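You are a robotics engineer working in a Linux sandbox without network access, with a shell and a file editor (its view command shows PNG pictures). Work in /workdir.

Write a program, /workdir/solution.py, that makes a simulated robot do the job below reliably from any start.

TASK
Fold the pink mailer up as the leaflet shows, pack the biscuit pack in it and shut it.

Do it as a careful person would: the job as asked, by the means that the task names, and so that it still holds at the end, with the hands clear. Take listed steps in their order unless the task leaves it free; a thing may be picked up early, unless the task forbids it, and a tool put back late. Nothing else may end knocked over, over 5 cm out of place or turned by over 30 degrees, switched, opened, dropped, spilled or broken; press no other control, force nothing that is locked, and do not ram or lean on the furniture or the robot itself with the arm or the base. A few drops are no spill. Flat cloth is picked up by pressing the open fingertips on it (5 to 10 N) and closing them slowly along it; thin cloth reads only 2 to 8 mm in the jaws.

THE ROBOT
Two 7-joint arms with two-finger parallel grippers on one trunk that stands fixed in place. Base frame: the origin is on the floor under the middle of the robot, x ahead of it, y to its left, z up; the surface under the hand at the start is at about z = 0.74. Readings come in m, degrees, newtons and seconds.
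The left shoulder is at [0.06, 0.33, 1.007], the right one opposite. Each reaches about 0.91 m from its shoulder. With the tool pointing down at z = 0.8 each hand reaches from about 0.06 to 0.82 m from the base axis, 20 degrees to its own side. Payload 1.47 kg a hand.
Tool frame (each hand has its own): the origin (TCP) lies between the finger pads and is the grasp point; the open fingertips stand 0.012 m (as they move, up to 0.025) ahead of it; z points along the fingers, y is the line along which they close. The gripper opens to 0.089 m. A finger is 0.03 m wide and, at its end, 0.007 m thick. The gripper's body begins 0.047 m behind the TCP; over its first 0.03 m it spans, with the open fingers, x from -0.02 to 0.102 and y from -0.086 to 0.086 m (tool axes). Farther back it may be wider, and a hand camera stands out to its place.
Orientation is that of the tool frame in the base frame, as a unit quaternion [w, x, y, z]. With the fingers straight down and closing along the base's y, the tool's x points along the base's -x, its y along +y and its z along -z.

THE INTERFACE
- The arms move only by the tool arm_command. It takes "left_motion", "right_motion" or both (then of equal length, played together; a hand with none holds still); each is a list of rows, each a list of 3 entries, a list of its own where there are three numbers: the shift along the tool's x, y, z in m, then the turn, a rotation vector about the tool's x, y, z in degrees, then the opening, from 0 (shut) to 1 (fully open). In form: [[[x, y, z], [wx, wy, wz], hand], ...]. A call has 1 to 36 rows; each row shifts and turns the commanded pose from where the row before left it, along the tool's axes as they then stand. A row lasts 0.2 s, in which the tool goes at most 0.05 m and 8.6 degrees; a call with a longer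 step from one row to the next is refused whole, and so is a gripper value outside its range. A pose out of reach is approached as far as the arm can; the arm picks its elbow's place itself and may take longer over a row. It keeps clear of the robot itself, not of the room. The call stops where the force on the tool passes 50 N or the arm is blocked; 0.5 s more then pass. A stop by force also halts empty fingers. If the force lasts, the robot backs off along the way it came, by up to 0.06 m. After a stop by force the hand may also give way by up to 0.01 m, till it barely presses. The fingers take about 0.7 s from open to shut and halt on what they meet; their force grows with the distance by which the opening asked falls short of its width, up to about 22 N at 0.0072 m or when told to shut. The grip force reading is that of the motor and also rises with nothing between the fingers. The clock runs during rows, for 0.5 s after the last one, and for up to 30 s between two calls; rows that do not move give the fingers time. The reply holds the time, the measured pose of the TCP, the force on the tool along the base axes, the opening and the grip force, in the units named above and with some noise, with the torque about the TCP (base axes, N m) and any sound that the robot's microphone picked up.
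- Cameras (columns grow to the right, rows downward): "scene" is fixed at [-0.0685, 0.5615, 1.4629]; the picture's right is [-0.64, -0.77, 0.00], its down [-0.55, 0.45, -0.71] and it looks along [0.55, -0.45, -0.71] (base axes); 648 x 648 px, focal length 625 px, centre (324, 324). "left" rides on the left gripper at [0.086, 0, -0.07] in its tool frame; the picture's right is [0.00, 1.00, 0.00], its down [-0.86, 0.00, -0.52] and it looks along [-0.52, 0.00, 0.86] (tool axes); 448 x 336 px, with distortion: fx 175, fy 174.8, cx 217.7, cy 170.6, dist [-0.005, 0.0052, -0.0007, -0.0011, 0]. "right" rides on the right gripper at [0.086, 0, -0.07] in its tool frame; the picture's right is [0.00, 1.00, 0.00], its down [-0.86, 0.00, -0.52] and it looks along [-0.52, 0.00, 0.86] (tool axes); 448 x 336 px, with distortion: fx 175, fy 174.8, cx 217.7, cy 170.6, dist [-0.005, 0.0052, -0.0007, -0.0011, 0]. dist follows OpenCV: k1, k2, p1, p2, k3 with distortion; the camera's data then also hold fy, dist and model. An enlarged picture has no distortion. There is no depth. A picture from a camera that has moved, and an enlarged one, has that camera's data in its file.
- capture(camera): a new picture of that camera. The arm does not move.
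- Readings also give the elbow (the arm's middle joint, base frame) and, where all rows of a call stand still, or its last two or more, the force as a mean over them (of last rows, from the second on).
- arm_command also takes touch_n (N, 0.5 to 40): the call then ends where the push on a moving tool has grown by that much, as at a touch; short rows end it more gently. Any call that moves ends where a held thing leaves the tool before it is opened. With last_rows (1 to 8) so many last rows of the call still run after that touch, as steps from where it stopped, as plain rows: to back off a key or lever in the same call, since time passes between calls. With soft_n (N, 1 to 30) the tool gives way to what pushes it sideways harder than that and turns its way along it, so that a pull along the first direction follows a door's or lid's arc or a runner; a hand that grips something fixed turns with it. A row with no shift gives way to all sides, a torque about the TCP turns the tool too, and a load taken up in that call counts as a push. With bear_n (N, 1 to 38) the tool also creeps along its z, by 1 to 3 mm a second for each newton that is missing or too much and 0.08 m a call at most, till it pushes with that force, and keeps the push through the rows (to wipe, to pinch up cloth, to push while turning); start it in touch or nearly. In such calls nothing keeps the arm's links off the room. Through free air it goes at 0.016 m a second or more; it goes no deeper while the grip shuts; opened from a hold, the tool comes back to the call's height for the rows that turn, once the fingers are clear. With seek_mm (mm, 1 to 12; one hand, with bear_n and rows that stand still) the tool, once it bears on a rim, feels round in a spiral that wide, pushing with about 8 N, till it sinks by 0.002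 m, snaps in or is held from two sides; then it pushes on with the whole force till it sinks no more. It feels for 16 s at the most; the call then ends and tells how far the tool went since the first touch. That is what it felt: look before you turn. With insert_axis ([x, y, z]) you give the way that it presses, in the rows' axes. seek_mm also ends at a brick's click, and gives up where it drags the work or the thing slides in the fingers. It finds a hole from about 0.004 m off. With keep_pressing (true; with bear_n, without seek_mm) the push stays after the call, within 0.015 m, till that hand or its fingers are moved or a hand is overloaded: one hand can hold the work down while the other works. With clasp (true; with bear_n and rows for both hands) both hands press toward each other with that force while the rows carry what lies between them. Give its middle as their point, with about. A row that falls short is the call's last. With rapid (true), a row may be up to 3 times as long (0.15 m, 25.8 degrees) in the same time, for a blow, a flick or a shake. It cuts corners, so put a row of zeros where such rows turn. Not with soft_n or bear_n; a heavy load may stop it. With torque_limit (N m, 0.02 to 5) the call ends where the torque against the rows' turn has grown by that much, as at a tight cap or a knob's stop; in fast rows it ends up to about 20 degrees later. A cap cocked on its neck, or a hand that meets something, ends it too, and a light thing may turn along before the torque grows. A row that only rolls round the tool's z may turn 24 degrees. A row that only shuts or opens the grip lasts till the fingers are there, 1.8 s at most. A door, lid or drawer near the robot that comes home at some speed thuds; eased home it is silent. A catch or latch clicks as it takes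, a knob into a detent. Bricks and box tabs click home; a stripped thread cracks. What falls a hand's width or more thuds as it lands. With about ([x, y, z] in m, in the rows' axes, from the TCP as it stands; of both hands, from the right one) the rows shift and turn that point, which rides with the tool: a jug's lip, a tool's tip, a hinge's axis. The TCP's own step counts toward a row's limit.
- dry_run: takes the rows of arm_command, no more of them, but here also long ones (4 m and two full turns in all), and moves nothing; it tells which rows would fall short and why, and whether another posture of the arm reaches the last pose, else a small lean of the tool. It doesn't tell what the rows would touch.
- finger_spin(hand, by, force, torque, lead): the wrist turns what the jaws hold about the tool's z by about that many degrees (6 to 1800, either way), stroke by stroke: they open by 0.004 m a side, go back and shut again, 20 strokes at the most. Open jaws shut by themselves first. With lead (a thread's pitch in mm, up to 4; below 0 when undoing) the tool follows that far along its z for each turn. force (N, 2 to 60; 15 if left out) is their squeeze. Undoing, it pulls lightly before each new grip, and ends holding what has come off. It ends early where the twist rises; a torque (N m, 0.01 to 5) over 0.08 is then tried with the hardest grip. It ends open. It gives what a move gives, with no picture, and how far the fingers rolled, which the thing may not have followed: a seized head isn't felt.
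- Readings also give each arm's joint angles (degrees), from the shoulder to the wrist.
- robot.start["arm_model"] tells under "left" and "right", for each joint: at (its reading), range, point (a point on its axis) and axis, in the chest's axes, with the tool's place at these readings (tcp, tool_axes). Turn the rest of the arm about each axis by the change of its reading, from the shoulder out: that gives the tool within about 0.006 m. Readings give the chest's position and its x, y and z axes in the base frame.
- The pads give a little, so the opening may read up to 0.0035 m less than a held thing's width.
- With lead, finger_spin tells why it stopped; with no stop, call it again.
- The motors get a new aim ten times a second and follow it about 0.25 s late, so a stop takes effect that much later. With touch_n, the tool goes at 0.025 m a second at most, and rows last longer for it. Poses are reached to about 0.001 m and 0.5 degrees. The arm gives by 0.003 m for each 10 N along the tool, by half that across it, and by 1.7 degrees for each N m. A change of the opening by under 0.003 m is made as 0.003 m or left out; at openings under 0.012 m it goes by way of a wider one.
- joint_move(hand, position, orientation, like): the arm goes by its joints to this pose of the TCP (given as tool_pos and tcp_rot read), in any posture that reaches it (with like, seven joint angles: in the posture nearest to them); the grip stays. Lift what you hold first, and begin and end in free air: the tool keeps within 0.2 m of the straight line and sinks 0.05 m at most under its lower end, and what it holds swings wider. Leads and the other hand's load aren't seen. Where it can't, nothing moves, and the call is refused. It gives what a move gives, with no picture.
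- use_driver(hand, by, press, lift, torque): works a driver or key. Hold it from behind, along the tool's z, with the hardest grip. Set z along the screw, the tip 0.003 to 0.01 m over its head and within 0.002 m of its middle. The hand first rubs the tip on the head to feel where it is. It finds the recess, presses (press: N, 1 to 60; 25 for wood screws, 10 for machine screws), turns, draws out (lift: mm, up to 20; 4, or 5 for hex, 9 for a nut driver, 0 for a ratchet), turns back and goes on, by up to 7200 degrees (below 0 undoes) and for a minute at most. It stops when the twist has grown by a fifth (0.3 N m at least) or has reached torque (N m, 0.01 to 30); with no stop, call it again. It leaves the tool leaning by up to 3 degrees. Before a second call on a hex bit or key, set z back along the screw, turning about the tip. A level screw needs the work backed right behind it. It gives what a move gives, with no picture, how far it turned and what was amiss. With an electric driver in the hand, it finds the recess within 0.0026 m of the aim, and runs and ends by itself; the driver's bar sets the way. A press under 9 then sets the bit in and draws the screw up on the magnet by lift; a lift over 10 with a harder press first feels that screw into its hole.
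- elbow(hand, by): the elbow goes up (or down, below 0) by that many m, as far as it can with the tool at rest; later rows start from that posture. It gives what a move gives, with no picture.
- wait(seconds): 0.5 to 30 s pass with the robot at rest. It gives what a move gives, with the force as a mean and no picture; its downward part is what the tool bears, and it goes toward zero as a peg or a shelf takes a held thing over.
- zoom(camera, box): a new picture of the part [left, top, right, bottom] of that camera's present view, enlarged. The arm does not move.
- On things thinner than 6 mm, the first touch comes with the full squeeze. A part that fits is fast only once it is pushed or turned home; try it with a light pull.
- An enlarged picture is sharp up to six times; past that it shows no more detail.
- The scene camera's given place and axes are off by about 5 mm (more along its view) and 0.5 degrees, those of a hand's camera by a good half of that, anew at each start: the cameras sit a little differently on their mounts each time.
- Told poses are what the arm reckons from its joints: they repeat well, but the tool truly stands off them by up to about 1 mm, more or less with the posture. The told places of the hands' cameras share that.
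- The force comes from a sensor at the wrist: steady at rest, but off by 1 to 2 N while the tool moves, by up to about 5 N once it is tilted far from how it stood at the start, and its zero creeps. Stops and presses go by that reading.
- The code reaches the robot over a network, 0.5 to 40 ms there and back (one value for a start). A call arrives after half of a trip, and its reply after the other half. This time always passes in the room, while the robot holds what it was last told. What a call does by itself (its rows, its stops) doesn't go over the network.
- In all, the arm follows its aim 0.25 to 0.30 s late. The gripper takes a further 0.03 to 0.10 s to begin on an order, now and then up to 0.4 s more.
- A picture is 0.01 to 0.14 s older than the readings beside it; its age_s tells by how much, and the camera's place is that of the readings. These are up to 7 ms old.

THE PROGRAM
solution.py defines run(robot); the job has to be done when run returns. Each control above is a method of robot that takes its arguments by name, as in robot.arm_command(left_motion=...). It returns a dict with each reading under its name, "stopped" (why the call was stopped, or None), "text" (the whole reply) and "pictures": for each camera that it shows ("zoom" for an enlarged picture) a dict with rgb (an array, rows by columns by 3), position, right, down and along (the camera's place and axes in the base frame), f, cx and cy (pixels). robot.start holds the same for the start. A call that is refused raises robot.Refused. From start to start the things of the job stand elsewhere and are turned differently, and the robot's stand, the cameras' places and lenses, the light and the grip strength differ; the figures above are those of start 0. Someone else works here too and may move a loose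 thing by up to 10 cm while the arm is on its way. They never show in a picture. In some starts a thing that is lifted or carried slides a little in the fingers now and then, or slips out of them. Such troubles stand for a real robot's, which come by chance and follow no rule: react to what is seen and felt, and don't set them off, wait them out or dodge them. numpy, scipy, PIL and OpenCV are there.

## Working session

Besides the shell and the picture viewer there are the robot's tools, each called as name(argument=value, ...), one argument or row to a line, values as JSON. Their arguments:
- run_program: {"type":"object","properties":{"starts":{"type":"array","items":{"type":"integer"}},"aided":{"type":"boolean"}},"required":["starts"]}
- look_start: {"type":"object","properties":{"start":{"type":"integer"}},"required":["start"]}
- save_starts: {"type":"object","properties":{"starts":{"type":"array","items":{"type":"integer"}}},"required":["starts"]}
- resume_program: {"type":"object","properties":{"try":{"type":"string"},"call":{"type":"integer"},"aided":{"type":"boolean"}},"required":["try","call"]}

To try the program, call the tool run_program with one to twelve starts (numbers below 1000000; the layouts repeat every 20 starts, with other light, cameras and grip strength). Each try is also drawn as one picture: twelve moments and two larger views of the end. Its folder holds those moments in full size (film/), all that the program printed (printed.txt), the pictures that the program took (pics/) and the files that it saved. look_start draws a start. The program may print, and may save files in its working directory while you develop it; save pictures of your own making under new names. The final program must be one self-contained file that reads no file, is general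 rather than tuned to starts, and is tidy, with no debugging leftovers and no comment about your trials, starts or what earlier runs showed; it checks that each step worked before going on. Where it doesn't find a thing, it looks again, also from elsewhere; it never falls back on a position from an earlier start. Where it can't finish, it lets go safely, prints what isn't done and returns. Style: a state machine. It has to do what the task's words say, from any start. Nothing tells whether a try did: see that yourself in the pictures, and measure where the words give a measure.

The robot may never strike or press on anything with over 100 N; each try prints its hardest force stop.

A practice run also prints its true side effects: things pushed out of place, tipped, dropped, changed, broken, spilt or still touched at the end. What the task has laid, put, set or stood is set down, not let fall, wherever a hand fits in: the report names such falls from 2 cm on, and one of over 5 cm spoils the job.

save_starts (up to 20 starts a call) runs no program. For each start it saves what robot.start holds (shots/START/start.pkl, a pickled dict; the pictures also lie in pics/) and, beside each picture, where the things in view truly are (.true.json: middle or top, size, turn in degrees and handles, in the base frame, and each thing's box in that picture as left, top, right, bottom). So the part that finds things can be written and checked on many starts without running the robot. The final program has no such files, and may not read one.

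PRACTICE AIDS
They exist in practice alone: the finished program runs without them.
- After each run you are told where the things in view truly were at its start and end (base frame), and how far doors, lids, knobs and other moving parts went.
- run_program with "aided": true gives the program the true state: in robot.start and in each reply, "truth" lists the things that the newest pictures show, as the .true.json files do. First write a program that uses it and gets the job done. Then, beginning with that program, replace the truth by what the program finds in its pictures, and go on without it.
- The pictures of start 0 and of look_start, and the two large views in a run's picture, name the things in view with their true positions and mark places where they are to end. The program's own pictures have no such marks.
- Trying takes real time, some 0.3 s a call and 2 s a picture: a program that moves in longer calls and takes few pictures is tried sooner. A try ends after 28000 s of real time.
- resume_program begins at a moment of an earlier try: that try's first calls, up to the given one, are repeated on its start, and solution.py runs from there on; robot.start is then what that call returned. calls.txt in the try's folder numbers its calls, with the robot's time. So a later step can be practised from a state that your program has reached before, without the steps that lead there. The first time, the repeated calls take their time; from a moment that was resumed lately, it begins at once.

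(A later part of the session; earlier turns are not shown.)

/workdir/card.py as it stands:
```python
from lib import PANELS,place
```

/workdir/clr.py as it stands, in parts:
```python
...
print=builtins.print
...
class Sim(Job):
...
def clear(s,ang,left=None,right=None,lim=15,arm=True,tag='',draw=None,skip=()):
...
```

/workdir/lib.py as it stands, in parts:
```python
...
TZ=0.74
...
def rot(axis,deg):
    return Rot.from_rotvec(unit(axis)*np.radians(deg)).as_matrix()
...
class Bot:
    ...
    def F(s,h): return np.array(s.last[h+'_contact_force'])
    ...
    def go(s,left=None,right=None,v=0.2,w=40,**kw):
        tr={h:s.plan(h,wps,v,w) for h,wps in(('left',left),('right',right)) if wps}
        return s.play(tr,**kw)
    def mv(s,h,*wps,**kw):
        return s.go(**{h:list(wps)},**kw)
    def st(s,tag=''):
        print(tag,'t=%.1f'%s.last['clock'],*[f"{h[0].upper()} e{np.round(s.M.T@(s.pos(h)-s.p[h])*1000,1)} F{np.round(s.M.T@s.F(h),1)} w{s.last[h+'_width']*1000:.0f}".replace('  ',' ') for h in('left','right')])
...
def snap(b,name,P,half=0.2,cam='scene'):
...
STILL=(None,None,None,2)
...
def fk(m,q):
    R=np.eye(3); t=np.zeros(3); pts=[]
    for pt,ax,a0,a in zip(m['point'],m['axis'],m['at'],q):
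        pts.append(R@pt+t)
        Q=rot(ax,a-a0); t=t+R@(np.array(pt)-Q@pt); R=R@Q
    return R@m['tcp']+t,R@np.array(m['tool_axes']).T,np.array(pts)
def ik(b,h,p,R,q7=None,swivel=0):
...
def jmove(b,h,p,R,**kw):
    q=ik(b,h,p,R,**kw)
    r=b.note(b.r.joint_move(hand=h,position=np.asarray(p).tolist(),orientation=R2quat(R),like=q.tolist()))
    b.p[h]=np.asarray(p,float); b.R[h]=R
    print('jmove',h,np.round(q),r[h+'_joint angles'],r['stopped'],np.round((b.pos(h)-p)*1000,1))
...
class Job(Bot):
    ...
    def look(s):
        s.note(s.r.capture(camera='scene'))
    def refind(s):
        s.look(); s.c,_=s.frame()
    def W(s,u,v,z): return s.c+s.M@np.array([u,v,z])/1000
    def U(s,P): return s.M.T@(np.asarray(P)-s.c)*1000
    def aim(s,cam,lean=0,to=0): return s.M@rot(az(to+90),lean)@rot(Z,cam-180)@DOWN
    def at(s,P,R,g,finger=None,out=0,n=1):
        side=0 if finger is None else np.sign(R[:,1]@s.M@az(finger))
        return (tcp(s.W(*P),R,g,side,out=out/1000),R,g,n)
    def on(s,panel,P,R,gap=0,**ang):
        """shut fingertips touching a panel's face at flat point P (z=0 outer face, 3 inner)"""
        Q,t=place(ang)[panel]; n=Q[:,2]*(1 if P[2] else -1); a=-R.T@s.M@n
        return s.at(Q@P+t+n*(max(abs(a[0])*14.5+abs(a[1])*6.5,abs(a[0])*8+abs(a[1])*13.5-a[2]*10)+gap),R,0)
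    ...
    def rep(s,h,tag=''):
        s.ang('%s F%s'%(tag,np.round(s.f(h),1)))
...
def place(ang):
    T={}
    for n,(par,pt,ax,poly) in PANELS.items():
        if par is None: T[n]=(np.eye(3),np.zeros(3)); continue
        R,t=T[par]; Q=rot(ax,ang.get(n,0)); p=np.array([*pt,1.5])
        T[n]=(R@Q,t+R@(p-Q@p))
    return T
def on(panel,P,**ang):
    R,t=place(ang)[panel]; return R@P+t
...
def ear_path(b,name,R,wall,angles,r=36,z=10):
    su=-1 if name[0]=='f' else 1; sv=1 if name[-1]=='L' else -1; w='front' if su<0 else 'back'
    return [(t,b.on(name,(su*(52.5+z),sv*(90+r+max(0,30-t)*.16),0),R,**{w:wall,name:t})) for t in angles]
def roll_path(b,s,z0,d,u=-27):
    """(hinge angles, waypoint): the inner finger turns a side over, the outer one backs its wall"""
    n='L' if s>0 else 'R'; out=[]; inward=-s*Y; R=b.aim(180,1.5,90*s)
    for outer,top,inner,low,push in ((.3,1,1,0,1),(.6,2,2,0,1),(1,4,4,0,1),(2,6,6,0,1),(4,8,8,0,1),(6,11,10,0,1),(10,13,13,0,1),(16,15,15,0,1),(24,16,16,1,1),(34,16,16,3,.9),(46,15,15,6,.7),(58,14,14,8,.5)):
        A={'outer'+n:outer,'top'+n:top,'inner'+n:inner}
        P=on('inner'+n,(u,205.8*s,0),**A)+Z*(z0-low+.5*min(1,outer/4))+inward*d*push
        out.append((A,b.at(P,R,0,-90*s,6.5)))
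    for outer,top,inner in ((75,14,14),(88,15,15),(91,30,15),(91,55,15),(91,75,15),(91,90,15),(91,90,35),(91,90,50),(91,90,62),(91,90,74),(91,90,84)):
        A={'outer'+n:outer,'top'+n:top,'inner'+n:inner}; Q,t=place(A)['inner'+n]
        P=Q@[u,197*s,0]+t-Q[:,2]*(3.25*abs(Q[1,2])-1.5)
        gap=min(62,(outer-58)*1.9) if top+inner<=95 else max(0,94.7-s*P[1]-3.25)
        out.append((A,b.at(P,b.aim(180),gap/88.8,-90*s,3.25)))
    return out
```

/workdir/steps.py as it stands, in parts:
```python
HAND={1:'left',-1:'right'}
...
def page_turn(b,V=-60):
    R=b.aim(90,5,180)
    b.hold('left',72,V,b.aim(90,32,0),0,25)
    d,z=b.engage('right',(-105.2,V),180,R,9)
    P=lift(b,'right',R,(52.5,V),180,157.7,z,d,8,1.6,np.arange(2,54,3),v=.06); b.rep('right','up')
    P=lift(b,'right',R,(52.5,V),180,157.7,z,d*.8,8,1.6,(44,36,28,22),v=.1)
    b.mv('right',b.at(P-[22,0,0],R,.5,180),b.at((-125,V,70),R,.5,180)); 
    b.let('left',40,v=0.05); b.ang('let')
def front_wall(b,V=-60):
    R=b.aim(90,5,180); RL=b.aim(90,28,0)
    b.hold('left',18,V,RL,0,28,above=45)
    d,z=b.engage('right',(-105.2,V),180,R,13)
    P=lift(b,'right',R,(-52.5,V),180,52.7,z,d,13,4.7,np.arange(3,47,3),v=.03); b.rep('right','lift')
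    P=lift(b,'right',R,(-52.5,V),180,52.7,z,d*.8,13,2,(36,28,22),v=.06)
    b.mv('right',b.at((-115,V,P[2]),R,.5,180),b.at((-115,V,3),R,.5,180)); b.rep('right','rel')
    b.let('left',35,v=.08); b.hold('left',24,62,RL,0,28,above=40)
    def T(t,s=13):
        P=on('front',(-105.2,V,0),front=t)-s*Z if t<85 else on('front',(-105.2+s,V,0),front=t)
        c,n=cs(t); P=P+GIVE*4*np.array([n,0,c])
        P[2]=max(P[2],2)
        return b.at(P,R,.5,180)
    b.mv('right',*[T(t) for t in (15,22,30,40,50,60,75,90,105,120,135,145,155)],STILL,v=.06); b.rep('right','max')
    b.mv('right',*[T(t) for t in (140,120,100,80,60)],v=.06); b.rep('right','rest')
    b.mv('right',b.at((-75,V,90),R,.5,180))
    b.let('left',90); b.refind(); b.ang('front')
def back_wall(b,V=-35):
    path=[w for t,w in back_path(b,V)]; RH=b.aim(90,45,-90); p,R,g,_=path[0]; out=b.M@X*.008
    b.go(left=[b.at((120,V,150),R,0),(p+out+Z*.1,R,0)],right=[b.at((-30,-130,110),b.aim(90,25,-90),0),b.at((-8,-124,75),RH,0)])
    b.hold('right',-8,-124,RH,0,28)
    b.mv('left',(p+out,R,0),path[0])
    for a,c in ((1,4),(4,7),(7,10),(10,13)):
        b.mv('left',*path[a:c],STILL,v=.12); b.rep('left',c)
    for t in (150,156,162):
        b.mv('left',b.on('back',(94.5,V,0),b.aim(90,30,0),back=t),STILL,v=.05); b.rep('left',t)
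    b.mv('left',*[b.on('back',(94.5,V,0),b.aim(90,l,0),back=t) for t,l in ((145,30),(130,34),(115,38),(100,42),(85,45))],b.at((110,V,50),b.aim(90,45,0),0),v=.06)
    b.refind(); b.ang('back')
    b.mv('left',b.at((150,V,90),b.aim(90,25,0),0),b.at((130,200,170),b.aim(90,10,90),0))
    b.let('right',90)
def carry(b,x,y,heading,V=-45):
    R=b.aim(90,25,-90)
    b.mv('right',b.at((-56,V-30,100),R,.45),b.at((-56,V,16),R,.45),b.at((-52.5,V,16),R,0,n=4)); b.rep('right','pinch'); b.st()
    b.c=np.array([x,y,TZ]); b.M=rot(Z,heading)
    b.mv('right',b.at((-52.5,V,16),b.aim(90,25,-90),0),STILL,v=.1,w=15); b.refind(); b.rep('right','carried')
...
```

```bash
cd /workdir; cat > t.py <<'EOF'
from clr import *
import sys
def qs(b,h,wps,tag,q7=None):
    out=[]
    for w in wps:
        q=ik(b,h,w[0],w[1],q7=q7); q7=q[6]; P,Q,_=fk(b.model[h],q); e=np.linalg.norm(P+b.chest-w[0])*1000
        out.append('(%d %d %d %d %d)%s'%(*q[2:],'!%d'%e if e>1 else ''))
    print(' ',tag,*out)
for (x,y,hd) in ((.44,.20,-25),(.46,.20,-20),(.48,.22,-15)):
  b=Sim(19); b.c=np.array([x,y,.74]); b.M=rot(Z,hd); print(x,y,hd)
  qs(b,'right',[b.at((-52.5,-62,20),b.aim(90,30,-90),0)],'pinch')
  for s,h in ((1,'left'),(-1,'right')):
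    n=h[0].upper()
    qs(b,h,[w for t,w in ear_path(b,'bear'+n,b.aim(180,48,112*s),80,(-25,75,160),z=14)],'bear'+n)
    qs(b,h,[w for t,w in ear_path(b,'fear'+n,b.aim(180,30,80*s),90,(-25,75,160),z=12)],'fear'+n)
    P=roll_path(b,s,.5,3.6); qs(b,h,[P[i][1] for i in (0,11,17,22)],'roll'+n)
EOF
python t.py
```

```text
0.44 0.2 -25
  pinch (3 122 67 -1 -68)
  bearL (0 106 51 65 106) (0 119 51 63 101) (0 125 56 59 101)
  fearL (0 130 22 57 123) (0 120 24 59 129) (0 127 28 56 130)
  rollL (0 132 2 31 143) (0 137 1 44 152) (-5 145 0 32 162) (-15 144 4 27 157)
  bearR (0 141 0 -45 -112) (0 143 13 -44 -113) (0 133 16 -38 -115)
  fearR (0 135 -65 -15 -40) (28 133 -46 -6 -71) (27 127 -9 -3 -100)
  rollR (0 136 0 26 -102) (0 116 0 46 -100) (0 101 0 47 -99) (0 106 0 41 -99)
0.46 0.2 -20
  pinch (3 120 68 3 -77)
  bearL (0 106 54 63 107) (0 120 54 61 102) (0 125 60 57 102)
  fearL (0 131 25 56 126) (0 120 26 58 131) (0 126 30 55 133)
  rollL (0 131 2 31 147) (0 135 1 44 157) (-14 142 1 33 166) (-24 142 8 28 158)
  bearR (0 135 -13 -41 -109) (0 140 -1 -42 -111) (0 130 1 -36 -112)
  fearR (30 133 -65 -6 -56) (39 132 -18 -1 -106) (23 121 41 4 -151)
  rollR (0 132 1 28 -112) (0 113 0 47 -109) (0 98 0 48 -106) (0 103 0 42 -107)
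0.48 0.22 -15
  pinch (1 115 61 9 -77)
  bearL (0 105 55 62 109) (0 119 56 60 103) (0 124 61 57 103)
  fearL (0 130 26 56 128) (0 119 27 58 133) (0 124 31 54 135)
  rollL (0 130 2 31 150) (-2 133 2 45 159) (-23 140 4 34 166) (-28 139 12 29 158)
  bearR (0 125 -27 -36 -103) (0 132 -14 -38 -108) (0 122 -12 -32 -107)
  fearR (39 132 34 -1 -150) (32 123 29 6 -151) (21 113 34 10 -151)
  rollR (0 125 1 31 -120) (0 105 0 50 -115) (0 89 0 51 -112) (0 95 0 46 -113)
```

```bash
cd /workdir
python - <<'EOF'
s=open('lib.py').read()
i=s.index('def roll_path')
s=s[:i]+'''def roll_path(b,s,d,u=-27):
    """(hinge angles, waypoint): the inner finger turns a side over, the outer one backs its wall"""
    n='L' if s>0 else 'R'; out=[]; inward=-s*Y; R=b.aim(180)
    for outer,top,inner,push in ((2,4,4,1),(4,7,7,1),(8,10,10,1),(15,13,13,1),(24,14,14,1),(34,14,14,.9),(46,14,14,.7),(58,14,14,.5)):
        A={'outer'+n:outer,'top'+n:top,'inner'+n:inner}
        P=on('inner'+n,(u,205.8*s,0),**A)-Z*7+inward*d*push
        out.append((A,b.at(P,R,0,-90*s,6.5)))
    for outer,top,inner in ((75,14,14),(88,15,15),(91,30,15),(91,55,15),(91,75,15),(91,90,15),(91,90,35),(91,90,50),(91,90,62),(91,90,74),(91,90,84)):
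        A={'outer'+n:outer,'top'+n:top,'inner'+n:inner}; Q,t=place(A)['inner'+n]
        P=Q@[u,197*s,0]+t-Q[:,2]*(3.25*abs(Q[1,2])-1.5)
        gap=min(62,(outer-58)*1.9) if top+inner<=95 else max(0,94.7-s*P[1]-3.25)
        out.append((A,b.at(P,R,gap/88.8,-90*s,3.25)))
    return out
'''
open('lib.py','w').write(s)
s=open('steps.py').read()
s=s.replace("STILL,v=.06); b.rep('right','max')","STILL,v=.06); b.rep('right','max'); b.r.wait(seconds=8)")
s=s.replace("""    b.mv('left',*[b.on('back',(94.5,V,0),b.aim(90,l,0),back=t) for t,l in ((145""","""    b.r.wait(seconds=8)
    b.mv('left',*[b.on('back',(94.5,V,0),b.aim(90,l,0),back=t) for t,l in ((145""")
i=s.index('def carry')
s=s[:i]+'''def carry(b,x,y,heading,V=-62):
    R=b.aim(270,12,-90)
    b.mv('right',b.at((-56,-190,150),b.aim(80),0),b.at((-56,-190,150),b.aim(0),.45),b.at((-56,-190,150),b.aim(280),.45),b.at((-56,V-20,100),R,.45),b.at((-56,V,20),R,.45),b.at((-52.5,V,20),R,0,n=4)); b.rep('right','pinch'); b.st()
    b.c=np.array([x,y,TZ]); b.M=rot(Z,heading)
    b.mv('right',b.at((-52.5,V,20),b.aim(270,12,-90),0),STILL,v=.1,w=15); b.refind(); b.rep('right','carried')
def ears(b,s,front=90):
    h=HAND[s]; n=h[0].upper(); b.refind(); back=b.T['back wall']['now']
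    R=b.aim(180,48,112*s); path=[w for t,w in ear_path(b,'bear'+n,R,back,(-25,0,25,50,75,100,120,140,160,140,110,80,60),z=14)]
    p=path[0][0]+b.M@[0,s*.045,.03]
    jmove(b,h,p+b.M@[0,s*.02,.08],R)
    b.mv(h,(p,R,0),path[0]); b.mv(h,*path[1:9],STILL,v=.08); b.r.wait(seconds=3); b.look(); b.rep(h,'bear')
    b.mv(h,*path[9:],(path[-1][0]+b.M@[0,s*.03,.07],),v=.1); b.look(); b.rep(h,'rest')
    R=b.aim(180); path=[w for t,w in ear_path(b,'fear'+n,R,front,(-25,0,25,50,75,100,120,140,160,140,110,80,60),z=12)]
    p=path[0][0]+b.M@[0,s*.01,.08]
    jmove(b,h,p,R)
    b.mv(h,path[0]); b.mv(h,*path[1:9],STILL,v=.08); b.r.wait(seconds=3); b.look(); b.rep(h,'fear')
    b.mv(h,*path[9:],(path[-1][0]+b.M@[0,s*.02,.08],),v=.1); b.look(); b.rep(h,'rest')
def side(b,s):
    h=HAND[s]; o=HAND[-s]; R=b.aim(180); b.refind(); rest=(b.p[o].copy(),b.R[o].copy())
    C=lambda e,z:b.at((-27,s*(205.8+e),z),R,0,-90*s,6.5)
    if s>0: up=(rest[0]+Z*.011,rest[1])
    else: Q=rot(b.M@X,-1.4); e=b.W(0,94.7,0); up=(e+Q@(rest[0]-e)+Z*.002,Q@rest[1])
    b.mv(h,C(12,70)); b.go(**{h:[C(8,2),STILL],o:[up]}); f0=b.F(h); d=2; b.look(); b.rep(h,'raised'); print(b.T[h+' inner wall']['centre'])
    for k in range(5):
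        b.mv(h,C(-d,2)[:3]+(2,),STILL); f=s*(b.M.T@(b.F(h)-f0))[1]; print(d,f)
        if f>3.3: break
        d+=(4-f)*.5
    path=roll_path(b,s,d)
    b.go(**{h:[path[0][1][:3]+(3,),STILL],o:[rest+(None,3)]}); b.look(); b.rep(h,'lowered')
    for a,c in ((1,4),(4,8),(8,10),(10,12),(12,13),(13,14),(14,15),(15,16),(16,17),(17,18),(18,19)):
        b.mv(h,*[w for _,w in path[a:c]],STILL,v=.06); b.look(); b.rep(h,list(path[c-1][0].values()))
        if c==8 and b.T[h+' outer wall']['now']<5: return
        if c==14: snap(b,'s%d'%(2+s),b.W(0,60*s,40),.12)
    r=b.mv(h,b.at((-27,89.8*s,12),R,0,n=4),STILL); b.look(); b.rep(h,'pinch'); b.st(); print(heard(r))
def heard(r): return [l for l in r['text'].split('\\n') if not l.startswith(('left','right','chest','clock'))]
'''
open('steps.py','w').write(s)
EOF
git init -q 2>/dev/null; grep -n "def run" -A25 runs/027_start19/solution.py
cat > t.py <<'EOF'
from clr import *
b=Sim(19); b.c=np.array([.44,.2,.74]); b.M=rot(Z,-25)
base=dict(front=90,back=82)
Rw=b.at((-52.5,-62,20),b.aim(270,12,-90),0)
for t,w in ear_path(b,'bearL',b.aim(180,48,112),82,(-25,75,160),z=14): clear(b,{**base,'bearL':max(t,0)},w,Rw,lim=28,tag='bear%d'%t,skip=('finger/','r.knuckle/','r.body/f'))
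for t,w in ear_path(b,'fearL',b.aim(180),90,(-25,75,160),z=12): clear(b,{**base,'bearL':85,'fearL':max(t,0)},w,Rw,lim=28,tag='fear%d'%t,skip=('finger/','r.knuckle/','r.body/f'))
base.update(fearL=85,bearL=85)
P=roll_path(b,1,2)
for A,w in [P[i] for i in (0,7,11,12,13,14,18)]:
    clear(b,{**base,**A},w,Rw,lim=28,tag=str(list(A.values())),skip=('finger/','knuckle/','r.body/f'))
base.update(outerL=90,topL=90,innerL=90,fearL=90,bearL=90); L=b.at((-27,89.8,12),b.aim(180),.1)
for t,w in ear_path(b,'bearR',b.aim(180,48,-112),82,(-25,75,160),z=14): clear(b,{**base,'bearR':max(t,0)},L,w,lim=28,tag='bear%d'%t,skip=('finger/','l.knuckle/','l.body/f'))
for t,w in ear_path(b,'fearR',b.aim(180),90,(-25,75,160),z=12): clear(b,{**base,'bearR':85,'fearR':max(t,0)},L,w,lim=28,tag='fear%d'%t,skip=('finger/','l.knuckle/','l.body/f'))
P=roll_path(b,-1,2)
for A,w in [P[i] for i in (0,12,13,14)]:
    clear(b,{**base,**A},L,w,lim=28,tag=str(list(A.values())),skip=('finger/','knuckle/t','l.body/f','knuckle/o','knuckle/i'))
EOF
python t.py | sed -E "s/\{.*//"
```

```text
332:def run(robot):
333-    b=Job(robot)
334-    jmove(b,'left',b.W(60,150,200),b.aim(90,32,0)); jmove(b,'right',b.W(-100,-150,200),b.aim(90,5,180))
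335-    page_turn(b); front_wall(b); back_wall(b); carry(b,.45,.19,3); ears(b,1)
336-    snap(b,'s0',b.W(0,0,50),.25)
bear-25 l.knuckle/bearL=8 l.knuckle/wingL=9 l.body/wingL=12 l.knuckle/table=15 l.body/innerL=18 l.body/table=18 l.knuckle/innerL=25 l.knuckle/topL=27 l.knuckle/outerL=28 
bear75 l.knuckle/innerL=21 l.knuckle/table=24 l.body/innerL=24 l.body/table=27 
bear160 l.box/wingL=14 l.knuckle/outerL=20 l.knuckle/topL=21 l.knuckle/table=23 l.cam/fearL=23 l.body/outerL=23 l.body/topL=23 l.knuckle/bearL=24 l.knuckle/innerL=24 l.knuckle/back=25 l.body/innerL=25 l.body/table=26 l.knuckle/lid=28 
fear-25 l.knuckle/fearL=20 l.knuckle/front=26 
fear75 l.knuckle/fearL=7 l.knuckle/front=18 l.knuckle/bearL=23 
fear160 l.knuckle/fearL=7 l.knuckle/front=13 
[2, 4, 4]  
[58, 14, 14]  
[91, 55, 15]  
[91, 75, 15]  
[91, 90, 15]  
[91, 90, 35]  
[91, 90, 84] l.body/topL=25 l.body/outerL=25 l.body/innerL=26 l.body/front=26 
bear-25 r.knuckle/bearR=8 r.knuckle/wingR=9 r.body/wingR=12 r.knuckle/table=15 r.body/innerR=18 r.body/table=18 r.knuckle/innerR=25 l.body/topL=26 l.body/innerL=26 l.body/outerL=26 r.knuckle/topR=27 r.knuckle/outerR=28 
bear75 r.knuckle/innerR=21 r.knuckle/table=24 r.body/innerR=24 l.body/topL=26 l.body/innerL=26 l.body/outerL=26 r.body/table=27 
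bear160 r.box/wingR=14 r.knuckle/outerR=20 r.knuckle/topR=21 r.knuckle/table=23 r.cam/fearR=23 r.body/outerR=23 r.body/topR=23 r.knuckle/bearR=24 r.knuckle/innerR=24 r.knuckle/back=25 r.body/innerR=25 r.body/table=26 l.body/topL=26 l.body/innerL=26 l.body/outerL=26 r.knuckle/lid=28 
fear-25 r.knuckle/fearR=20 r.knuckle/front=26 l.body/topL=26 l.body/innerL=26 l.body/outerL=26 
fear75 r.knuckle/fearR=7 r.knuckle/front=18 r.knuckle/bearR=23 l.body/topL=26 l.body/innerL=26 l.body/outerL=26 
fear160 r.knuckle/fearR=7 r.knuckle/front=13 l.body/topL=26 l.body/innerL=26 l.body/outerL=26 
[2, 4, 4] l.knuckle/fearL=9 l.knuckle/front=10 l.body/topL=26 l.body/innerL=26 l.body/outerL=26 l.knuckle/bearL=27 
[91, 75, 15] l.knuckle/fearL=9 l.knuckle/front=10 l.body/topL=26 l.body/innerL=26 l.body/outerL=26 l.knuckle/bearL=27 
[91, 90, 15] l.knuckle/fearL=9 l.knuckle/front=10 l.body/topL=26 l.body/innerL=26 l.body/outerL=26 l.knuckle/bearL=27 
[91, 90, 35] l.knuckle/fearL=9 l.knuckle/front=10 r.knuckle/front=18 r.knuckle/fearR=23 l.body/topL=26 l.body/innerL=26 l.body/outerL=26 l.knuckle/bearL=27 
```

```bash
cd /workdir; cat > e.py <<'EOF'
def run(robot):
    b=Job(robot)
    jmove(b,'left',b.W(60,150,200),b.aim(90,32,0)); jmove(b,'right',b.W(-100,-150,200),b.aim(90,5,180))
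    page_turn(b); front_wall(b); back_wall(b); carry(b,.44,.20,-25); ears(b,1); side(b,1)
    snap(b,'s0',b.W(0,0,50),.25)
EOF
./B
```

```text
(no output)
```

run_program(
  starts=[19],
  aided=true,
)

```text
start 19: the program ran to its end; ended at 156 s after 81 calls; force stops 0; side effects: mailer front is still touched; picture: runs/033_start19/film.png
truly, at the start (base frame, m): pink mailer middle [0.385, 0.194, 0.741], turned -94.0 degrees; biscuit pack middle [0.545, -0.118, 0.75], turned 140.0 degrees; pink mailer inside top [0.389, 0.194, 0.743], turned -94.0 degrees; pink mailer left inner wall middle [0.397, 0.373, 0.741], turned to 0.0 degrees (shut 90.0, open 0.0); pink mailer left wall top middle [0.395, 0.344, 0.741], turned to 0.0 degrees (shut 90.0, open 0.0); pink mailer left back ear middle [0.47, 0.301, 0.741], turned to 0.0 degrees (shut 90.0, open 0.0); pink mailer left outer wall middle [0.393, 0.314, 0.741], turned to -0.0 degrees (shut 90.0, open 0.0); pink mailer left lid wing middle [0.548, 0.285, 0.741], turned to 0.0 degrees (shut 90.0, open 0.0); pink mailer left front ear middle [0.315, 0.312, 0.741], turned to -0.0 degrees (shut 90.0, open 0.0); pink mailer right inner wall middle [0.373, 0.015, 0.741], turned to 0.0 degrees (shut 90.0, open 0.0); pink mailer back wall middle [0.464, 0.189, 0.741], turned to -0.0 degrees (shut 90.0, open 0.0); pink mailer right wall top middle [0.375, 0.045, 0.741], turned to 0.0 degrees (shut 90.0, open 0.0); pink mailer lid middle [0.541, 0.184, 0.741], turned to -0.0 degrees (shut 90.0, open 0.0); pink mailer right outer wall middle [0.377, 0.074, 0.741], turned to -0.0 degrees (shut 90.0, open 0.0); pink mailer right back ear middle [0.455, 0.077, 0.741], turned to 0.0 degrees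 (shut 90.0, open 0.0); pink mailer tuck flap middle [0.615, 0.179, 0.741], turned to -0.0 degrees (shut 90.0, open 0.0)
truly, at the end (base frame, m): pink mailer middle [0.438, 0.201, 0.741], turned -115.0 degrees; pink mailer inside top [0.442, 0.199, 0.743], turned -115.0 degrees; pink mailer right front ear middle [0.34, 0.123, 0.767], turned to -10.0 degrees (shut 90.0, open 0.0); pink mailer front wall middle [0.391, 0.223, 0.768], turned to 90.1 degrees (shut 90.0, open 0.0); pink mailer right outer wall middle [0.388, 0.092, 0.742], turned to 0.1 degrees (shut 90.0, open 0.0); pink mailer left front ear middle [0.449, 0.294, 0.767], turned to 90.9 degrees (shut 90.0, open 0.0); pink mailer right wall top middle [0.375, 0.065, 0.742], turned to 1.1 degrees (shut 90.0, open 0.0); pink mailer left lid wing middle [0.547, 0.261, 0.844], turned to 0.0 degrees (shut 90.0, open 0.0); pink mailer left back ear middle [0.508, 0.268, 0.771], turned to 88.1 degrees (shut 90.0, open 0.0); pink mailer left wall top middle [0.502, 0.336, 0.742], turned to 6.1 degrees (shut 90.0, open 0.0); pink mailer left outer wall middle [0.489, 0.309, 0.741], turned to 0.0 degrees (shut 90.0, open 0.0); pink mailer right back ear middle [0.448, 0.072, 0.765], turned to -14.8 degrees (shut 90.0, open 0.0); pink mailer left inner wall middle [0.514, 0.363, 0.745], turned to -0.0 degrees (shut 90.0, open 0.0); pink mailer back wall middle [0.491, 0.176, 0.768], turned to 78.6 degrees (shut 90.0, open 0.0); pink mailer right inner wall middle [0.363, 0.038, 0.742], turned to -0.0 degrees (shut 90.0, open 0.0); pink mailer right lid wing middle [0.461, 0.078, 0.844], turned to 0.3 degrees (shut 90.0, open 0.0)
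truly, parts that move: pink mailer left inner wall turns from 90 (shut) to 0 (open) degrees: 0 at the start, -0.3 to 15.4 on the way, -0 at the end; pink mailer left wall top turns from 90 (shut) to 0 (open) degrees: 0 at the start, -0.4 to 25.7 on the way, 6.1 at the end; pink mailer left back ear turns from 90 (shut) to 0 (open) degrees: 0 at the start, -32.6 to 155 on the way, 88.1 at the end; pink mailer left outer wall turns from 90 (shut) to 0 (open) degrees: -0 at the start, -0 to 7.8 on the way, 0 at the end; pink mailer left lid wing turns from 90 (shut) to 0 (open) degrees: 0 at the start, 0 to 0 on the way, 0 at the end; pink mailer left front ear turns from 90 (shut) to 0 (open) degrees: -0 at the start, -24 to 158.5 on the way, 90.9 at the end; pink mailer right inner wall turns from 90 (shut) to 0 (open) degrees: 0 at the start, 0 to 0 on the way, -0 at the end; pink mailer back wall turns from 90 (shut) to 0 (open) degrees: -0 at the start, -0 to 149.4 on the way, 78.6 at the end
```

```bash
cd /workdir; cat $(ls -d runs/* | tail -1)/log.txt
```

```text
jmove left [ -0.  14.   0. 103.  -2.  94.  86.] [0.4, 13.9, -0.5, 103.5, -2.1, 94.4, 86.4] None [0.4 0.3 0.2]
jmove right [ 63.  -6.  -0. 128.  -6.  55. -20.] [54.4, -5.8, 8.2, 128.6, -4.8, 55.3, -20.6] None [-0.7  0.3  0.1]
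hold 1 [ 0.1 -0.9 25.9]
engage z 0.2 d 9.3 [-8.8 -0.4  2.5]
up F[-6.5 -1.1  5.2] BW=50 FW=7 ROW=5 ((0.405, 0.193, 0.782), -94.0, 50)
let BW=19 FW=1 RBE=1 ROW=1 ((0.388, 0.194, 0.759), -94.0, 19)
hold 1 [ 0.3 -1.  29.8]
engage z 0.6 d 12.9 [-12.3  -1.7   3.2]
lift F[-13.2  -3.3   6.2] BW=18 FW=44 RBE=1 ((0.386, 0.194, 0.741), -94.0, 0)
rel F[-0.4 -0.4  2.1] BW=18 FW=15 RBE=1 ((0.386, 0.195, 0.741), -94.0, 0)
hold 1 [-0.3 -0.4 29.7]
max F[-4.8 -4.1 12.9] BW=18 FW=143 LFE=-16 RBE=1 RFE=-16 ((0.386, 0.194, 0.741), -94.0, 0)
rest F[-0.   0.2  0.2] BW=18 FW=86 LFE=-10 RFE=-10 ((0.386, 0.194, 0.741), -93.0, 0)
front BW=18 FW=86 LFE=-10 RFE=-10 ((0.388, 0.194, 0.756), -93.0, 15)
hold 1 [-0.8  0.8 26.6]
4 F[0.8 0.3 0.1] BW=37 FW=85 L=6 RBE=1 RFE=-10 RWT=1 TF=1 ((0.386, 0.194, 0.741), -93.0, 0)
7 F[ 0.8  0.1 -0.8] BW=63 FW=85 LFE=-10 L=10 RBE=1 RFE=-10 RWT=1 TF=3 ((0.386, 0.194, 0.742), -93.0, 0)
10 F[ 1.1  0.1 -0.4] BW=100 FW=85 LFE=-10 L=7 RBE=1 RFE=-10 RWT=1 TF=1 ((0.386, 0.194, 0.741), -93.0, 0)
13 F[ 2.4 -0.3  0.9] BW=131 FW=85 L=1 RFE=-10 RWT=1 TF=1 
150 F[4.7 1.3 8.6] BW=140 FW=85 LBE=-6 L=1 RBE=-6 RFE=-10 RWT=1 TF=1 
156 F[ 4.2  0.8 13.5] BW=143 FW=85 LBE=-12 L=1 RBE=-12 RFE=-10 RWT=1 TF=1 
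162 F[ 4.   0.8 16.7] BW=145 FW=85 LBE=-19 L=1 RBE=-19 RFE=-10 RWT=1 TF=1 
back BW=88 FW=85 LBE=-15 L=1 RBE=-15 RFE=-10 RWT=1 TF=1 
pinch F[-0.2  0.3  0.2] BW=87 FW=90 LFE=-10 L=1 RBE=-15 RFE=-10 RWT=1 TF=1 ((0.385, 0.194, 0.742), -93.0, 0)
 t=117.7 L e[-0.2 0.4 0. ] F[-0.2 0.1 -0.3] w0 R e[0.1 0.2 0.7] F[-0.2 0.3 0.2] w3
carried F[-0.3  0.5  0.3] BW=84 FW=90 LFE=-10 L=1 RBE=-15 RFE=-10 RWT=1 TF=1 ((0.439, 0.201, 0.742), -115.0, 0)
jmove left [-20.  32.   0.  95.  44.  80. 116.] [-19.3, 32.3, -0.5, 95.1, 44.3, 79.9, 116.3] None [-0.4 -0.5 -0.3]
bear F[-0.9  0.3  0.2] BW=79 FW=90 LBE=154 LFE=-10 L=1 RBE=-15 RFE=-10 RWT=1 ((0.439, 0.2, 0.742), -115.0, 0)
rest F[-0.7  0.  -0.8] BW=79 FW=90 LBE=88 LFE=-10 RBE=-15 RFE=-10 RWT=1 ((0.439, 0.201, 0.742), -115.0, 0)
jmove left [ -5. -11.   1. 149.   0.  42. 150.] [-8.2, -11.5, 3.6, 149.0, 1.4, 42.5, 149.4] None [ 0.2 -0.4  0.2]
fear F[ 0.5  0.  -0.1] BW=79 FW=90 LBE=88 LFE=158 RBE=-15 RFE=-10 RWT=1 ((0.438, 0.201, 0.742), -115.0, 0)
rest F[-0.3  0.2  0.3] BW=79 FW=90 LBE=88 LFE=91 RBE=-15 RFE=-10 RWT=1 
raised F[-0.4 -0.1 -0.4] BW=79 FW=84 LBE=88 LFE=91 RBE=-15 RFE=-10 RWT=1 ((0.438, 0.201, 0.747), -115.0, 6)
[0.514, 0.363, 0.747]
2 7.049903243190084
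lowered F[0.8 7.9 0.6] BW=79 FW=90 LBE=88 LFE=91 LIW=6 LWT=6 RBE=-15 RFE=-10 RWT=1 ((0.437, 0.198, 0.742), -115.0, 0)
[15, 13, 13] F[-0.1  3.4  1.3] BW=79 FW=90 LBE=88 LFE=91 LIW=15 LOW=8 LWT=26 RBE=-15 RFE=-10 RWT=1 ((0.438, 0.199, 0.742), -115.0, 0)
[58, 14, 14] F[-0.1 -0.3  0. ] BW=79 FW=90 LBE=88 LFE=91 LWT=6 RBE=-15 RFE=-10 RWT=1 ((0.438, 0.201, 0.742), -115.0, 0)
```

```bash
cd /workdir
grep -n "" runs/033_start19/calls.txt | tail -16
python - <<'EOF'
s=open('lib.py').read()
s=s.replace("((2,4,4,1),(4,7,7,1),(8,10,10,1),(15,13,13,1),(24,14,14,1),(34,14,14,.9),(46,14,14,.7),(58,14,14,.5))","((2,4,4,1),(4,8,8,1),(7,13,12,1),(12,20,14,1),(18,26,14,1),(25,30,14,1),(32,33,14,1),(40,36,14,1))")
s=s.replace("**A)-Z*7+inward*d*push","**A)-Z*(7+outer/10)+inward*d*push")
s=s.replace("((75,14,14),(88,15,15),(91,30,15),(91,55,15),(91,75,15),","((55,39,15),(70,42,15),(83,45,15),(91,55,15),(91,75,15),")
s=s.replace("gap=min(62,(outer-58)*1.9)","gap=min(62,(outer-40)*1.5)").replace("P=Q@[u,197*s,0]","P=Q@[u,195*s,0]")
open('lib.py','w').write(s)
s=open('steps.py').read()
s=s.replace("f0=b.F(h); d=2;","f0=b.F(h); d=-1;").replace("""        if f>3.3: break
        d+=(4-f)*.5""","""        if f>1.5: break
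        d+=1.5
    d+=(3.5-f)*.5""")
s=s.replace("((1,4),(4,8),(8,10),(10,12),","((1,4),(4,6),(6,8),(8,9),(9,11),(11,12),")
open('steps.py','w').write(s)
EOF
cat > e.py <<'EOF'
def run(robot):
    b=Job(robot); b.g={'left':0,'right':0}
    side(b,1)
    snap(b,'s0',b.W(0,0,50),.2)
EOF
./B
```

```text
66:66 143.1 s wait
67:67 143.1 s capture
68:68 145.7 s arm_command
69:69 145.7 s capture
70:70 145.7 s capture
71:71 146.9 s arm_command
72:72 148.3 s arm_command
73:73 148.3 s capture
74:74 149.7 s arm_command
75:75 151.2 s arm_command
76:76 151.3 s capture
77:77 153.2 s arm_command
78:78 153.3 s capture
79:79 155.8 s arm_command
80:80 155.9 s capture
81:81 155.9 s zoom
```

resume_program(
  try="033_start19",
  call=69,
  aided=true,
)

```text
start 19: the program ran to its end; ended at 157 s after 14 calls; force stops 0; side effects: mailer front is still touched; picture: runs/034_start19/film.png
truly, at the start (base frame, m): pink mailer middle [0.385, 0.194, 0.741], turned -94.0 degrees; biscuit pack middle [0.545, -0.118, 0.75], turned 140.0 degrees; pink mailer inside top [0.389, 0.194, 0.743], turned -94.0 degrees; pink mailer left inner wall middle [0.397, 0.373, 0.741], turned to 0.0 degrees (shut 90.0, open 0.0); pink mailer left wall top middle [0.395, 0.344, 0.741], turned to 0.0 degrees (shut 90.0, open 0.0); pink mailer left back ear middle [0.47, 0.301, 0.741], turned to 0.0 degrees (shut 90.0, open 0.0); pink mailer left outer wall middle [0.393, 0.314, 0.741], turned to -0.0 degrees (shut 90.0, open 0.0); pink mailer left lid wing middle [0.548, 0.285, 0.741], turned to 0.0 degrees (shut 90.0, open 0.0); pink mailer left front ear middle [0.315, 0.312, 0.741], turned to -0.0 degrees (shut 90.0, open 0.0); pink mailer right inner wall middle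 [0.373, 0.015, 0.741], turned to 0.0 degrees (shut 90.0, open 0.0); pink mailer back wall middle [0.464, 0.189, 0.741], turned to -0.0 degrees (shut 90.0, open 0.0); pink mailer right wall top middle [0.375, 0.045, 0.741], turned to 0.0 degrees (shut 90.0, open 0.0); pink mailer lid middle [0.541, 0.184, 0.741], turned to -0.0 degrees (shut 90.0, open 0.0); pink mailer right outer wall middle [0.377, 0.074, 0.741], turned to -0.0 degrees (shut 90.0, open 0.0); pink mailer right back ear middle [0.455, 0.077, 0.741], turned to 0.0 degrees (shut 90.0, open 0.0); pink mailer tuck flap middle [0.615, 0.179, 0.741], turned to -0.0 degrees (shut 90.0, open 0.0)
truly, at the end (base frame, m): pink mailer middle [0.438, 0.201, 0.742], turned -115.0 degrees; pink mailer inside top [0.442, 0.199, 0.743], turned -115.0 degrees; pink mailer right front ear middle [0.34, 0.123, 0.767], turned to -10.0 degrees (shut 90.0, open 0.0); pink mailer front wall middle [0.391, 0.223, 0.768], turned to 90.1 degrees (shut 90.0, open 0.0); pink mailer right outer wall middle [0.387, 0.092, 0.742], turned to 0.1 degrees (shut 90.0, open 0.0); pink mailer left front ear middle [0.449, 0.294, 0.767], turned to 90.9 degrees (shut 90.0, open 0.0); pink mailer right wall top middle [0.375, 0.065, 0.742], turned to 1.1 degrees (shut 90.0, open 0.0); pink mailer left wall top middle [0.502, 0.336, 0.742], turned to 2.6 degrees (shut 90.0, open 0.0); pink mailer left lid wing middle [0.547, 0.261, 0.844], turned to 0.0 degrees (shut 90.0, open 0.0); pink mailer left outer wall middle [0.489, 0.309, 0.742], turned to 0.0 degrees (shut 90.0, open 0.0); pink mailer left back ear middle [0.508, 0.268, 0.771], turned to 88.1 degrees (shut 90.0, open 0.0); pink mailer left inner wall middle [0.514, 0.363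, 0.742], turned to -1.6 degrees (shut 90.0, open 0.0); pink mailer right back ear middle [0.448, 0.072, 0.765], turned to -14.8 degrees (shut 90.0, open 0.0); pink mailer back wall middle [0.491, 0.176, 0.768], turned to 78.6 degrees (shut 90.0, open 0.0); pink mailer right inner wall middle [0.362, 0.038, 0.742], turned to -0.0 degrees (shut 90.0, open 0.0); pink mailer right lid wing middle [0.461, 0.078, 0.844], turned to 0.3 degrees (shut 90.0, open 0.0)
truly, parts that move: pink mailer left inner wall turns from 90 (shut) to 0 (open) degrees: 0 at the start, -1.6 to 3.2 on the way, -1.6 at the end; pink mailer left wall top turns from 90 (shut) to 0 (open) degrees: 0 at the start, -0.1 to 3.4 on the way, 2.6 at the end; pink mailer left back ear turns from 90 (shut) to 0 (open) degrees: 0 at the start, -32.6 to 155 on the way, 88.1 at the end; pink mailer left outer wall turns from 90 (shut) to 0 (open) degrees: -0 at the start, -0.1 to 2.3 on the way, 0 at the end; pink mailer left lid wing turns from 90 (shut) to 0 (open) degrees: 0 at the start, 0 to 0 on the way, 0 at the end; pink mailer left front ear turns from 90 (shut) to 0 (open) degrees: -0 at the start, -24 to 158.5 on the way, 90.9 at the end; pink mailer right inner wall turns from 90 (shut) to 0 (open) degrees: 0 at the start, 0 to 0 on the way, -0 at the end; pink mailer back wall turns from 90 (shut) to 0 (open) degrees: -0 at the start, -0 to 149.4 on the way, 78.6 at the end
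```

```bash
cd /workdir; cat $(ls -d runs/* | tail -1)/log.txt | sed -E 's/R[BFW][ET]=-?[0-9]+ //g'
```

```text
raised F[-0.3 -0.  -0.4] BW=79 FW=84 LBE=88 LFE=91 ((0.438, 0.201, 0.747), -115.0, 6)
[0.514, 0.363, 0.747]
-1 4.633407849968753
lowered F[0.1 5.1 0.3] BW=79 FW=90 LBE=88 LFE=91 LIW=3 LOW=2 LWT=3 ((0.437, 0.199, 0.742), -115.0, 0)
[12, 20, 14] F[-0.1  0.   0. ] BW=79 FW=90 LBE=88 LFE=91 LIW=-2 LWT=3 ((0.438, 0.201, 0.742), -115.0, 0)
[25, 30, 14] F[ 0.   0.2 -0.3] BW=79 FW=90 LBE=88 LFE=91 LIW=-2 LWT=3 
[40, 36, 14] F[ 0.4 -0.1 -0.2] BW=79 FW=90 LBE=88 LFE=91 LIW=-2 LWT=3 
```

```bash
cd /workdir
python - <<'EOF'
s=open('lib.py').read()
i=s.index('def roll_path')
s=s[:i]+'''def side_angles(s,*a):
    n='L' if s>0 else 'R'
    return dict(zip(('outer'+n,'top'+n,'inner'+n),a))
def curl_path(b,s,d,u=-27):
    """the outer finger's pad takes a side up by its edge"""
    n='L' if s>0 else 'R'; out=[]; R=b.aim(180,7,90*s)
    for outer,top,inner,low,g in ((1,3,3,4,1),(3,7,7,4,1),(6,12,11,4,1),(12,17,14,4,1),(20,21,14,5,1),(30,23,14,7,.8),(40,24,14,10,.6),(52,25,14,13,.4),(65,26,14,14,.3),(78,30,14,13,.3),(91,38,14,12,.3),(91,48,14,10,.3)):
        A=side_angles(s,outer,top,inner); over=max(0,outer+top+inner-83)
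        P=on('inner'+n,(u,s*(205.8-low*(over>0)),0),**A)-Z*low*(over==0)-s*Y*d
        out.append((A,b.at(P,R,g,90*s)))
    return out
def roll_path(b,s,u=-27):
    """the inner finger turns a side over, the outer one backs its wall"""
    n='L' if s>0 else 'R'; out=[]; R=b.aim(180)
    for outer,top,inner,r in ((62,28,5,24),(78,30,5,24),(92,35,10,26),(92,55,15,30),(92,75,15,35),(92,90,15,39),(91,90,35,41),(91,90,50,42),(91,90,62,42),(91,90,74,42),(91,90,84,42)):
        A=side_angles(s,outer,top,inner); Q,t=place(A)['inner'+n]; ny,nz=-s*Q[1,2],-Q[2,2]
        P=Q@[u,s*(153.1+r),0]+t-Q[:,2]*(max(3.25*abs(ny),10.25*ny-12*nz)-1.5)
        gap=62 if top+inner<=95 else max(0,94.7-s*P[1]-3.25)
        out.append((A,b.at(P,R,gap/88.8,-90*s,3.25)))
    return out
'''
open('lib.py','w').write(s)
s=open('steps.py').read()
i=s.index('def side'); j=s.index('def heard')
s=s[:i]+'''def side_up(b,s):
    h=HAND[s]; o=HAND[-s]; R=b.aim(180,7,90*s); b.refind(); rest=(b.p[o].copy(),b.R[o].copy())
    C=lambda e,z:b.at((-27,s*(205.8+e),z),R,1,90*s)
    if s>0: up=(rest[0]+Z*.007,rest[1])
    else: Q=rot(b.M@X,-.8); e=b.W(0,94.7,0); up=(e+Q@(rest[0]-e)+Z*.0015,Q@rest[1])
    b.mv(h,C(12,80)); b.go(**{h:[C(8,1.5),STILL],o:[up]}); f0=b.F(h); d=-1; b.look(); b.rep(h,'raised'); print(b.T[h+' inner wall']['centre'])
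    for k in range(5):
        b.mv(h,C(-d,1.5)[:3]+(2,),STILL); f=s*(b.M.T@(b.F(h)-f0))[1]; print(d,f)
        if f>1.5: break
        d+=1.5
    d+=(4-f)*.55
    path=curl_path(b,s,d)
    b.go(**{h:[C(-d,1.5),path[0][1][:3]+(3,),STILL],o:[rest+(None,4)]}); b.look(); b.rep(h,'lowered')
    for a,c in ((1,3),(3,5),(5,7),(7,9),(9,12)):
        b.mv(h,*[w for _,w in path[a:c]],STILL,v=.06); b.look(); b.rep(h,list(path[c-1][0].values()))
    b.mv(h,*[w for _,w in path[10:6:-1]],b.at((-27,175*s,85),R,.3,90*s),b.at((-27,175*s,125),b.aim(180),.3,90*s),v=.1); b.look(); b.rep(h,'rest')
def side_roll(b,s):
    h=HAND[s]; R=b.aim(180); path=roll_path(b,s)
    b.mv(h,b.at((-27,178*s,125),R,.7,-90*s,3.25),b.at((-27,178*s,68),R,.7,-90*s,3.25))
    for a,c in ((0,1),(1,3),(3,4),(4,5),(5,6),(6,7),(7,8),(8,9),(9,10),(10,11)):
        b.mv(h,*[w for _,w in path[a:c]],STILL,v=.06); b.look(); b.rep(h,list(path[c-1][0].values()))
        if c==6: snap(b,'s%d'%(2+s),b.W(0,60*s,40),.12)
    r=b.mv(h,b.at((-27,89.8*s,12),R,0,n=4),STILL); b.look(); b.rep(h,'pinch'); b.st(); print(heard(r))
'''+s[j:]
open('steps.py','w').write(s)
EOF
cat > e.py <<'EOF'
def run(robot):
    b=Job(robot); b.g={'left':0,'right':0}
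    side_up(b,1)
    if b.T['left outer wall']['now']>20: side_roll(b,1)
    snap(b,'s0',b.W(0,0,50),.2)
EOF
./B; cat > t.py <<'EOF'
from clr import *
b=Sim(19); b.c=np.array([.44,.2,.74]); b.M=rot(Z,-25)
base=dict(front=90,back=82,fearL=88,bearL=88)
Rw=b.at((-52.5,-62,20),b.aim(270,12,-90),0)
for A,w in curl_path(b,1,2)[::1]+roll_path(b,1)[:6]:
    clear(b,{**base,**A},w,Rw,lim=28,tag=str(list(A.values()))+str(np.round(b.U(w[0]))),skip=('r.finger/','r.knuckle/f','r.body/f'))
EOF
python t.py | sed -E "s/\{.*//"
```

```text
[1, 3, 3][-27. 161.  21.] l.finger/innerL=-0 l.finger/fearL=11 l.finger/outerL=11 l.knuckle/fearL=16 l.knuckle/front=19 l.finger/base=20 l.finger/front=20 l.finger/bearL=24 
[3, 7, 7][-27. 159.  33.] l.finger/innerL=-1 l.finger/fearL=9 l.finger/front=19 l.finger/outerL=22 l.knuckle/front=23 l.knuckle/fearL=23 l.finger/bearL=24 l.finger/base=28 
[6, 12, 11][-27. 155.  47.] l.finger/innerL=-1 l.finger/fearL=5 l.finger/front=15 l.finger/bearL=23 
[12, 17, 14][-27. 146.  64.] l.finger/innerL=-1 l.finger/fearL=8 l.finger/front=10 l.finger/bearL=27 
[20, 21, 14][-27. 135.  79.] l.finger/innerL=-1 l.finger/front=19 l.finger/fearL=22 
[30, 23, 14][-27. 130.  97.] l.finger/innerL=-1 
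[40, 24, 14][-27. 124. 108.] l.finger/innerL=-1 
[52, 25, 14][-27. 112. 116.] l.finger/innerL=-1 l.knuckle/innerL=28 
[65, 26, 14][-27.  95. 120.] l.finger/innerL=-1 
[78, 30, 14][-27.  70. 120.] l.finger/innerL=-1 
[91, 38, 14][-27.  44. 111.] l.finger/innerL=-1 l.knuckle/r.box=24 
[91, 48, 14][-27.  38. 106.] l.finger/innerL=-0 l.knuckle/r.box=16 l.finger/front=25 l.body/r.box=27 
[62, 28, 5][-27. 159. 100.] l.finger/innerL=-1 l.knuckle/innerL=12 l.finger/topL=24 
[78, 30, 5][-27. 131. 104.] l.finger/innerL=-1 l.knuckle/innerL=16 l.finger/topL=23 
[92, 35, 10][-27. 104. 100.] l.finger/innerL=-1 l.finger/topL=23 l.knuckle/innerL=26 l.finger/front=26 
[92, 55, 15][-27.  92.  89.] l.finger/innerL=-1 l.finger/front=16 l.finger/topL=26 
[92, 75, 15][-27.  84.  75.] l.finger/innerL=-1 l.finger/front=9 l.finger/topL=22 l.finger/outerL=22 l.finger/fearL=24 
[92, 90, 15][-27.  73.  67.] l.finger/innerL=-1 l.finger/outerL=2 l.finger/topL=2 l.finger/fearL=2 l.finger/front=9 l.finger/bearL=21 
```

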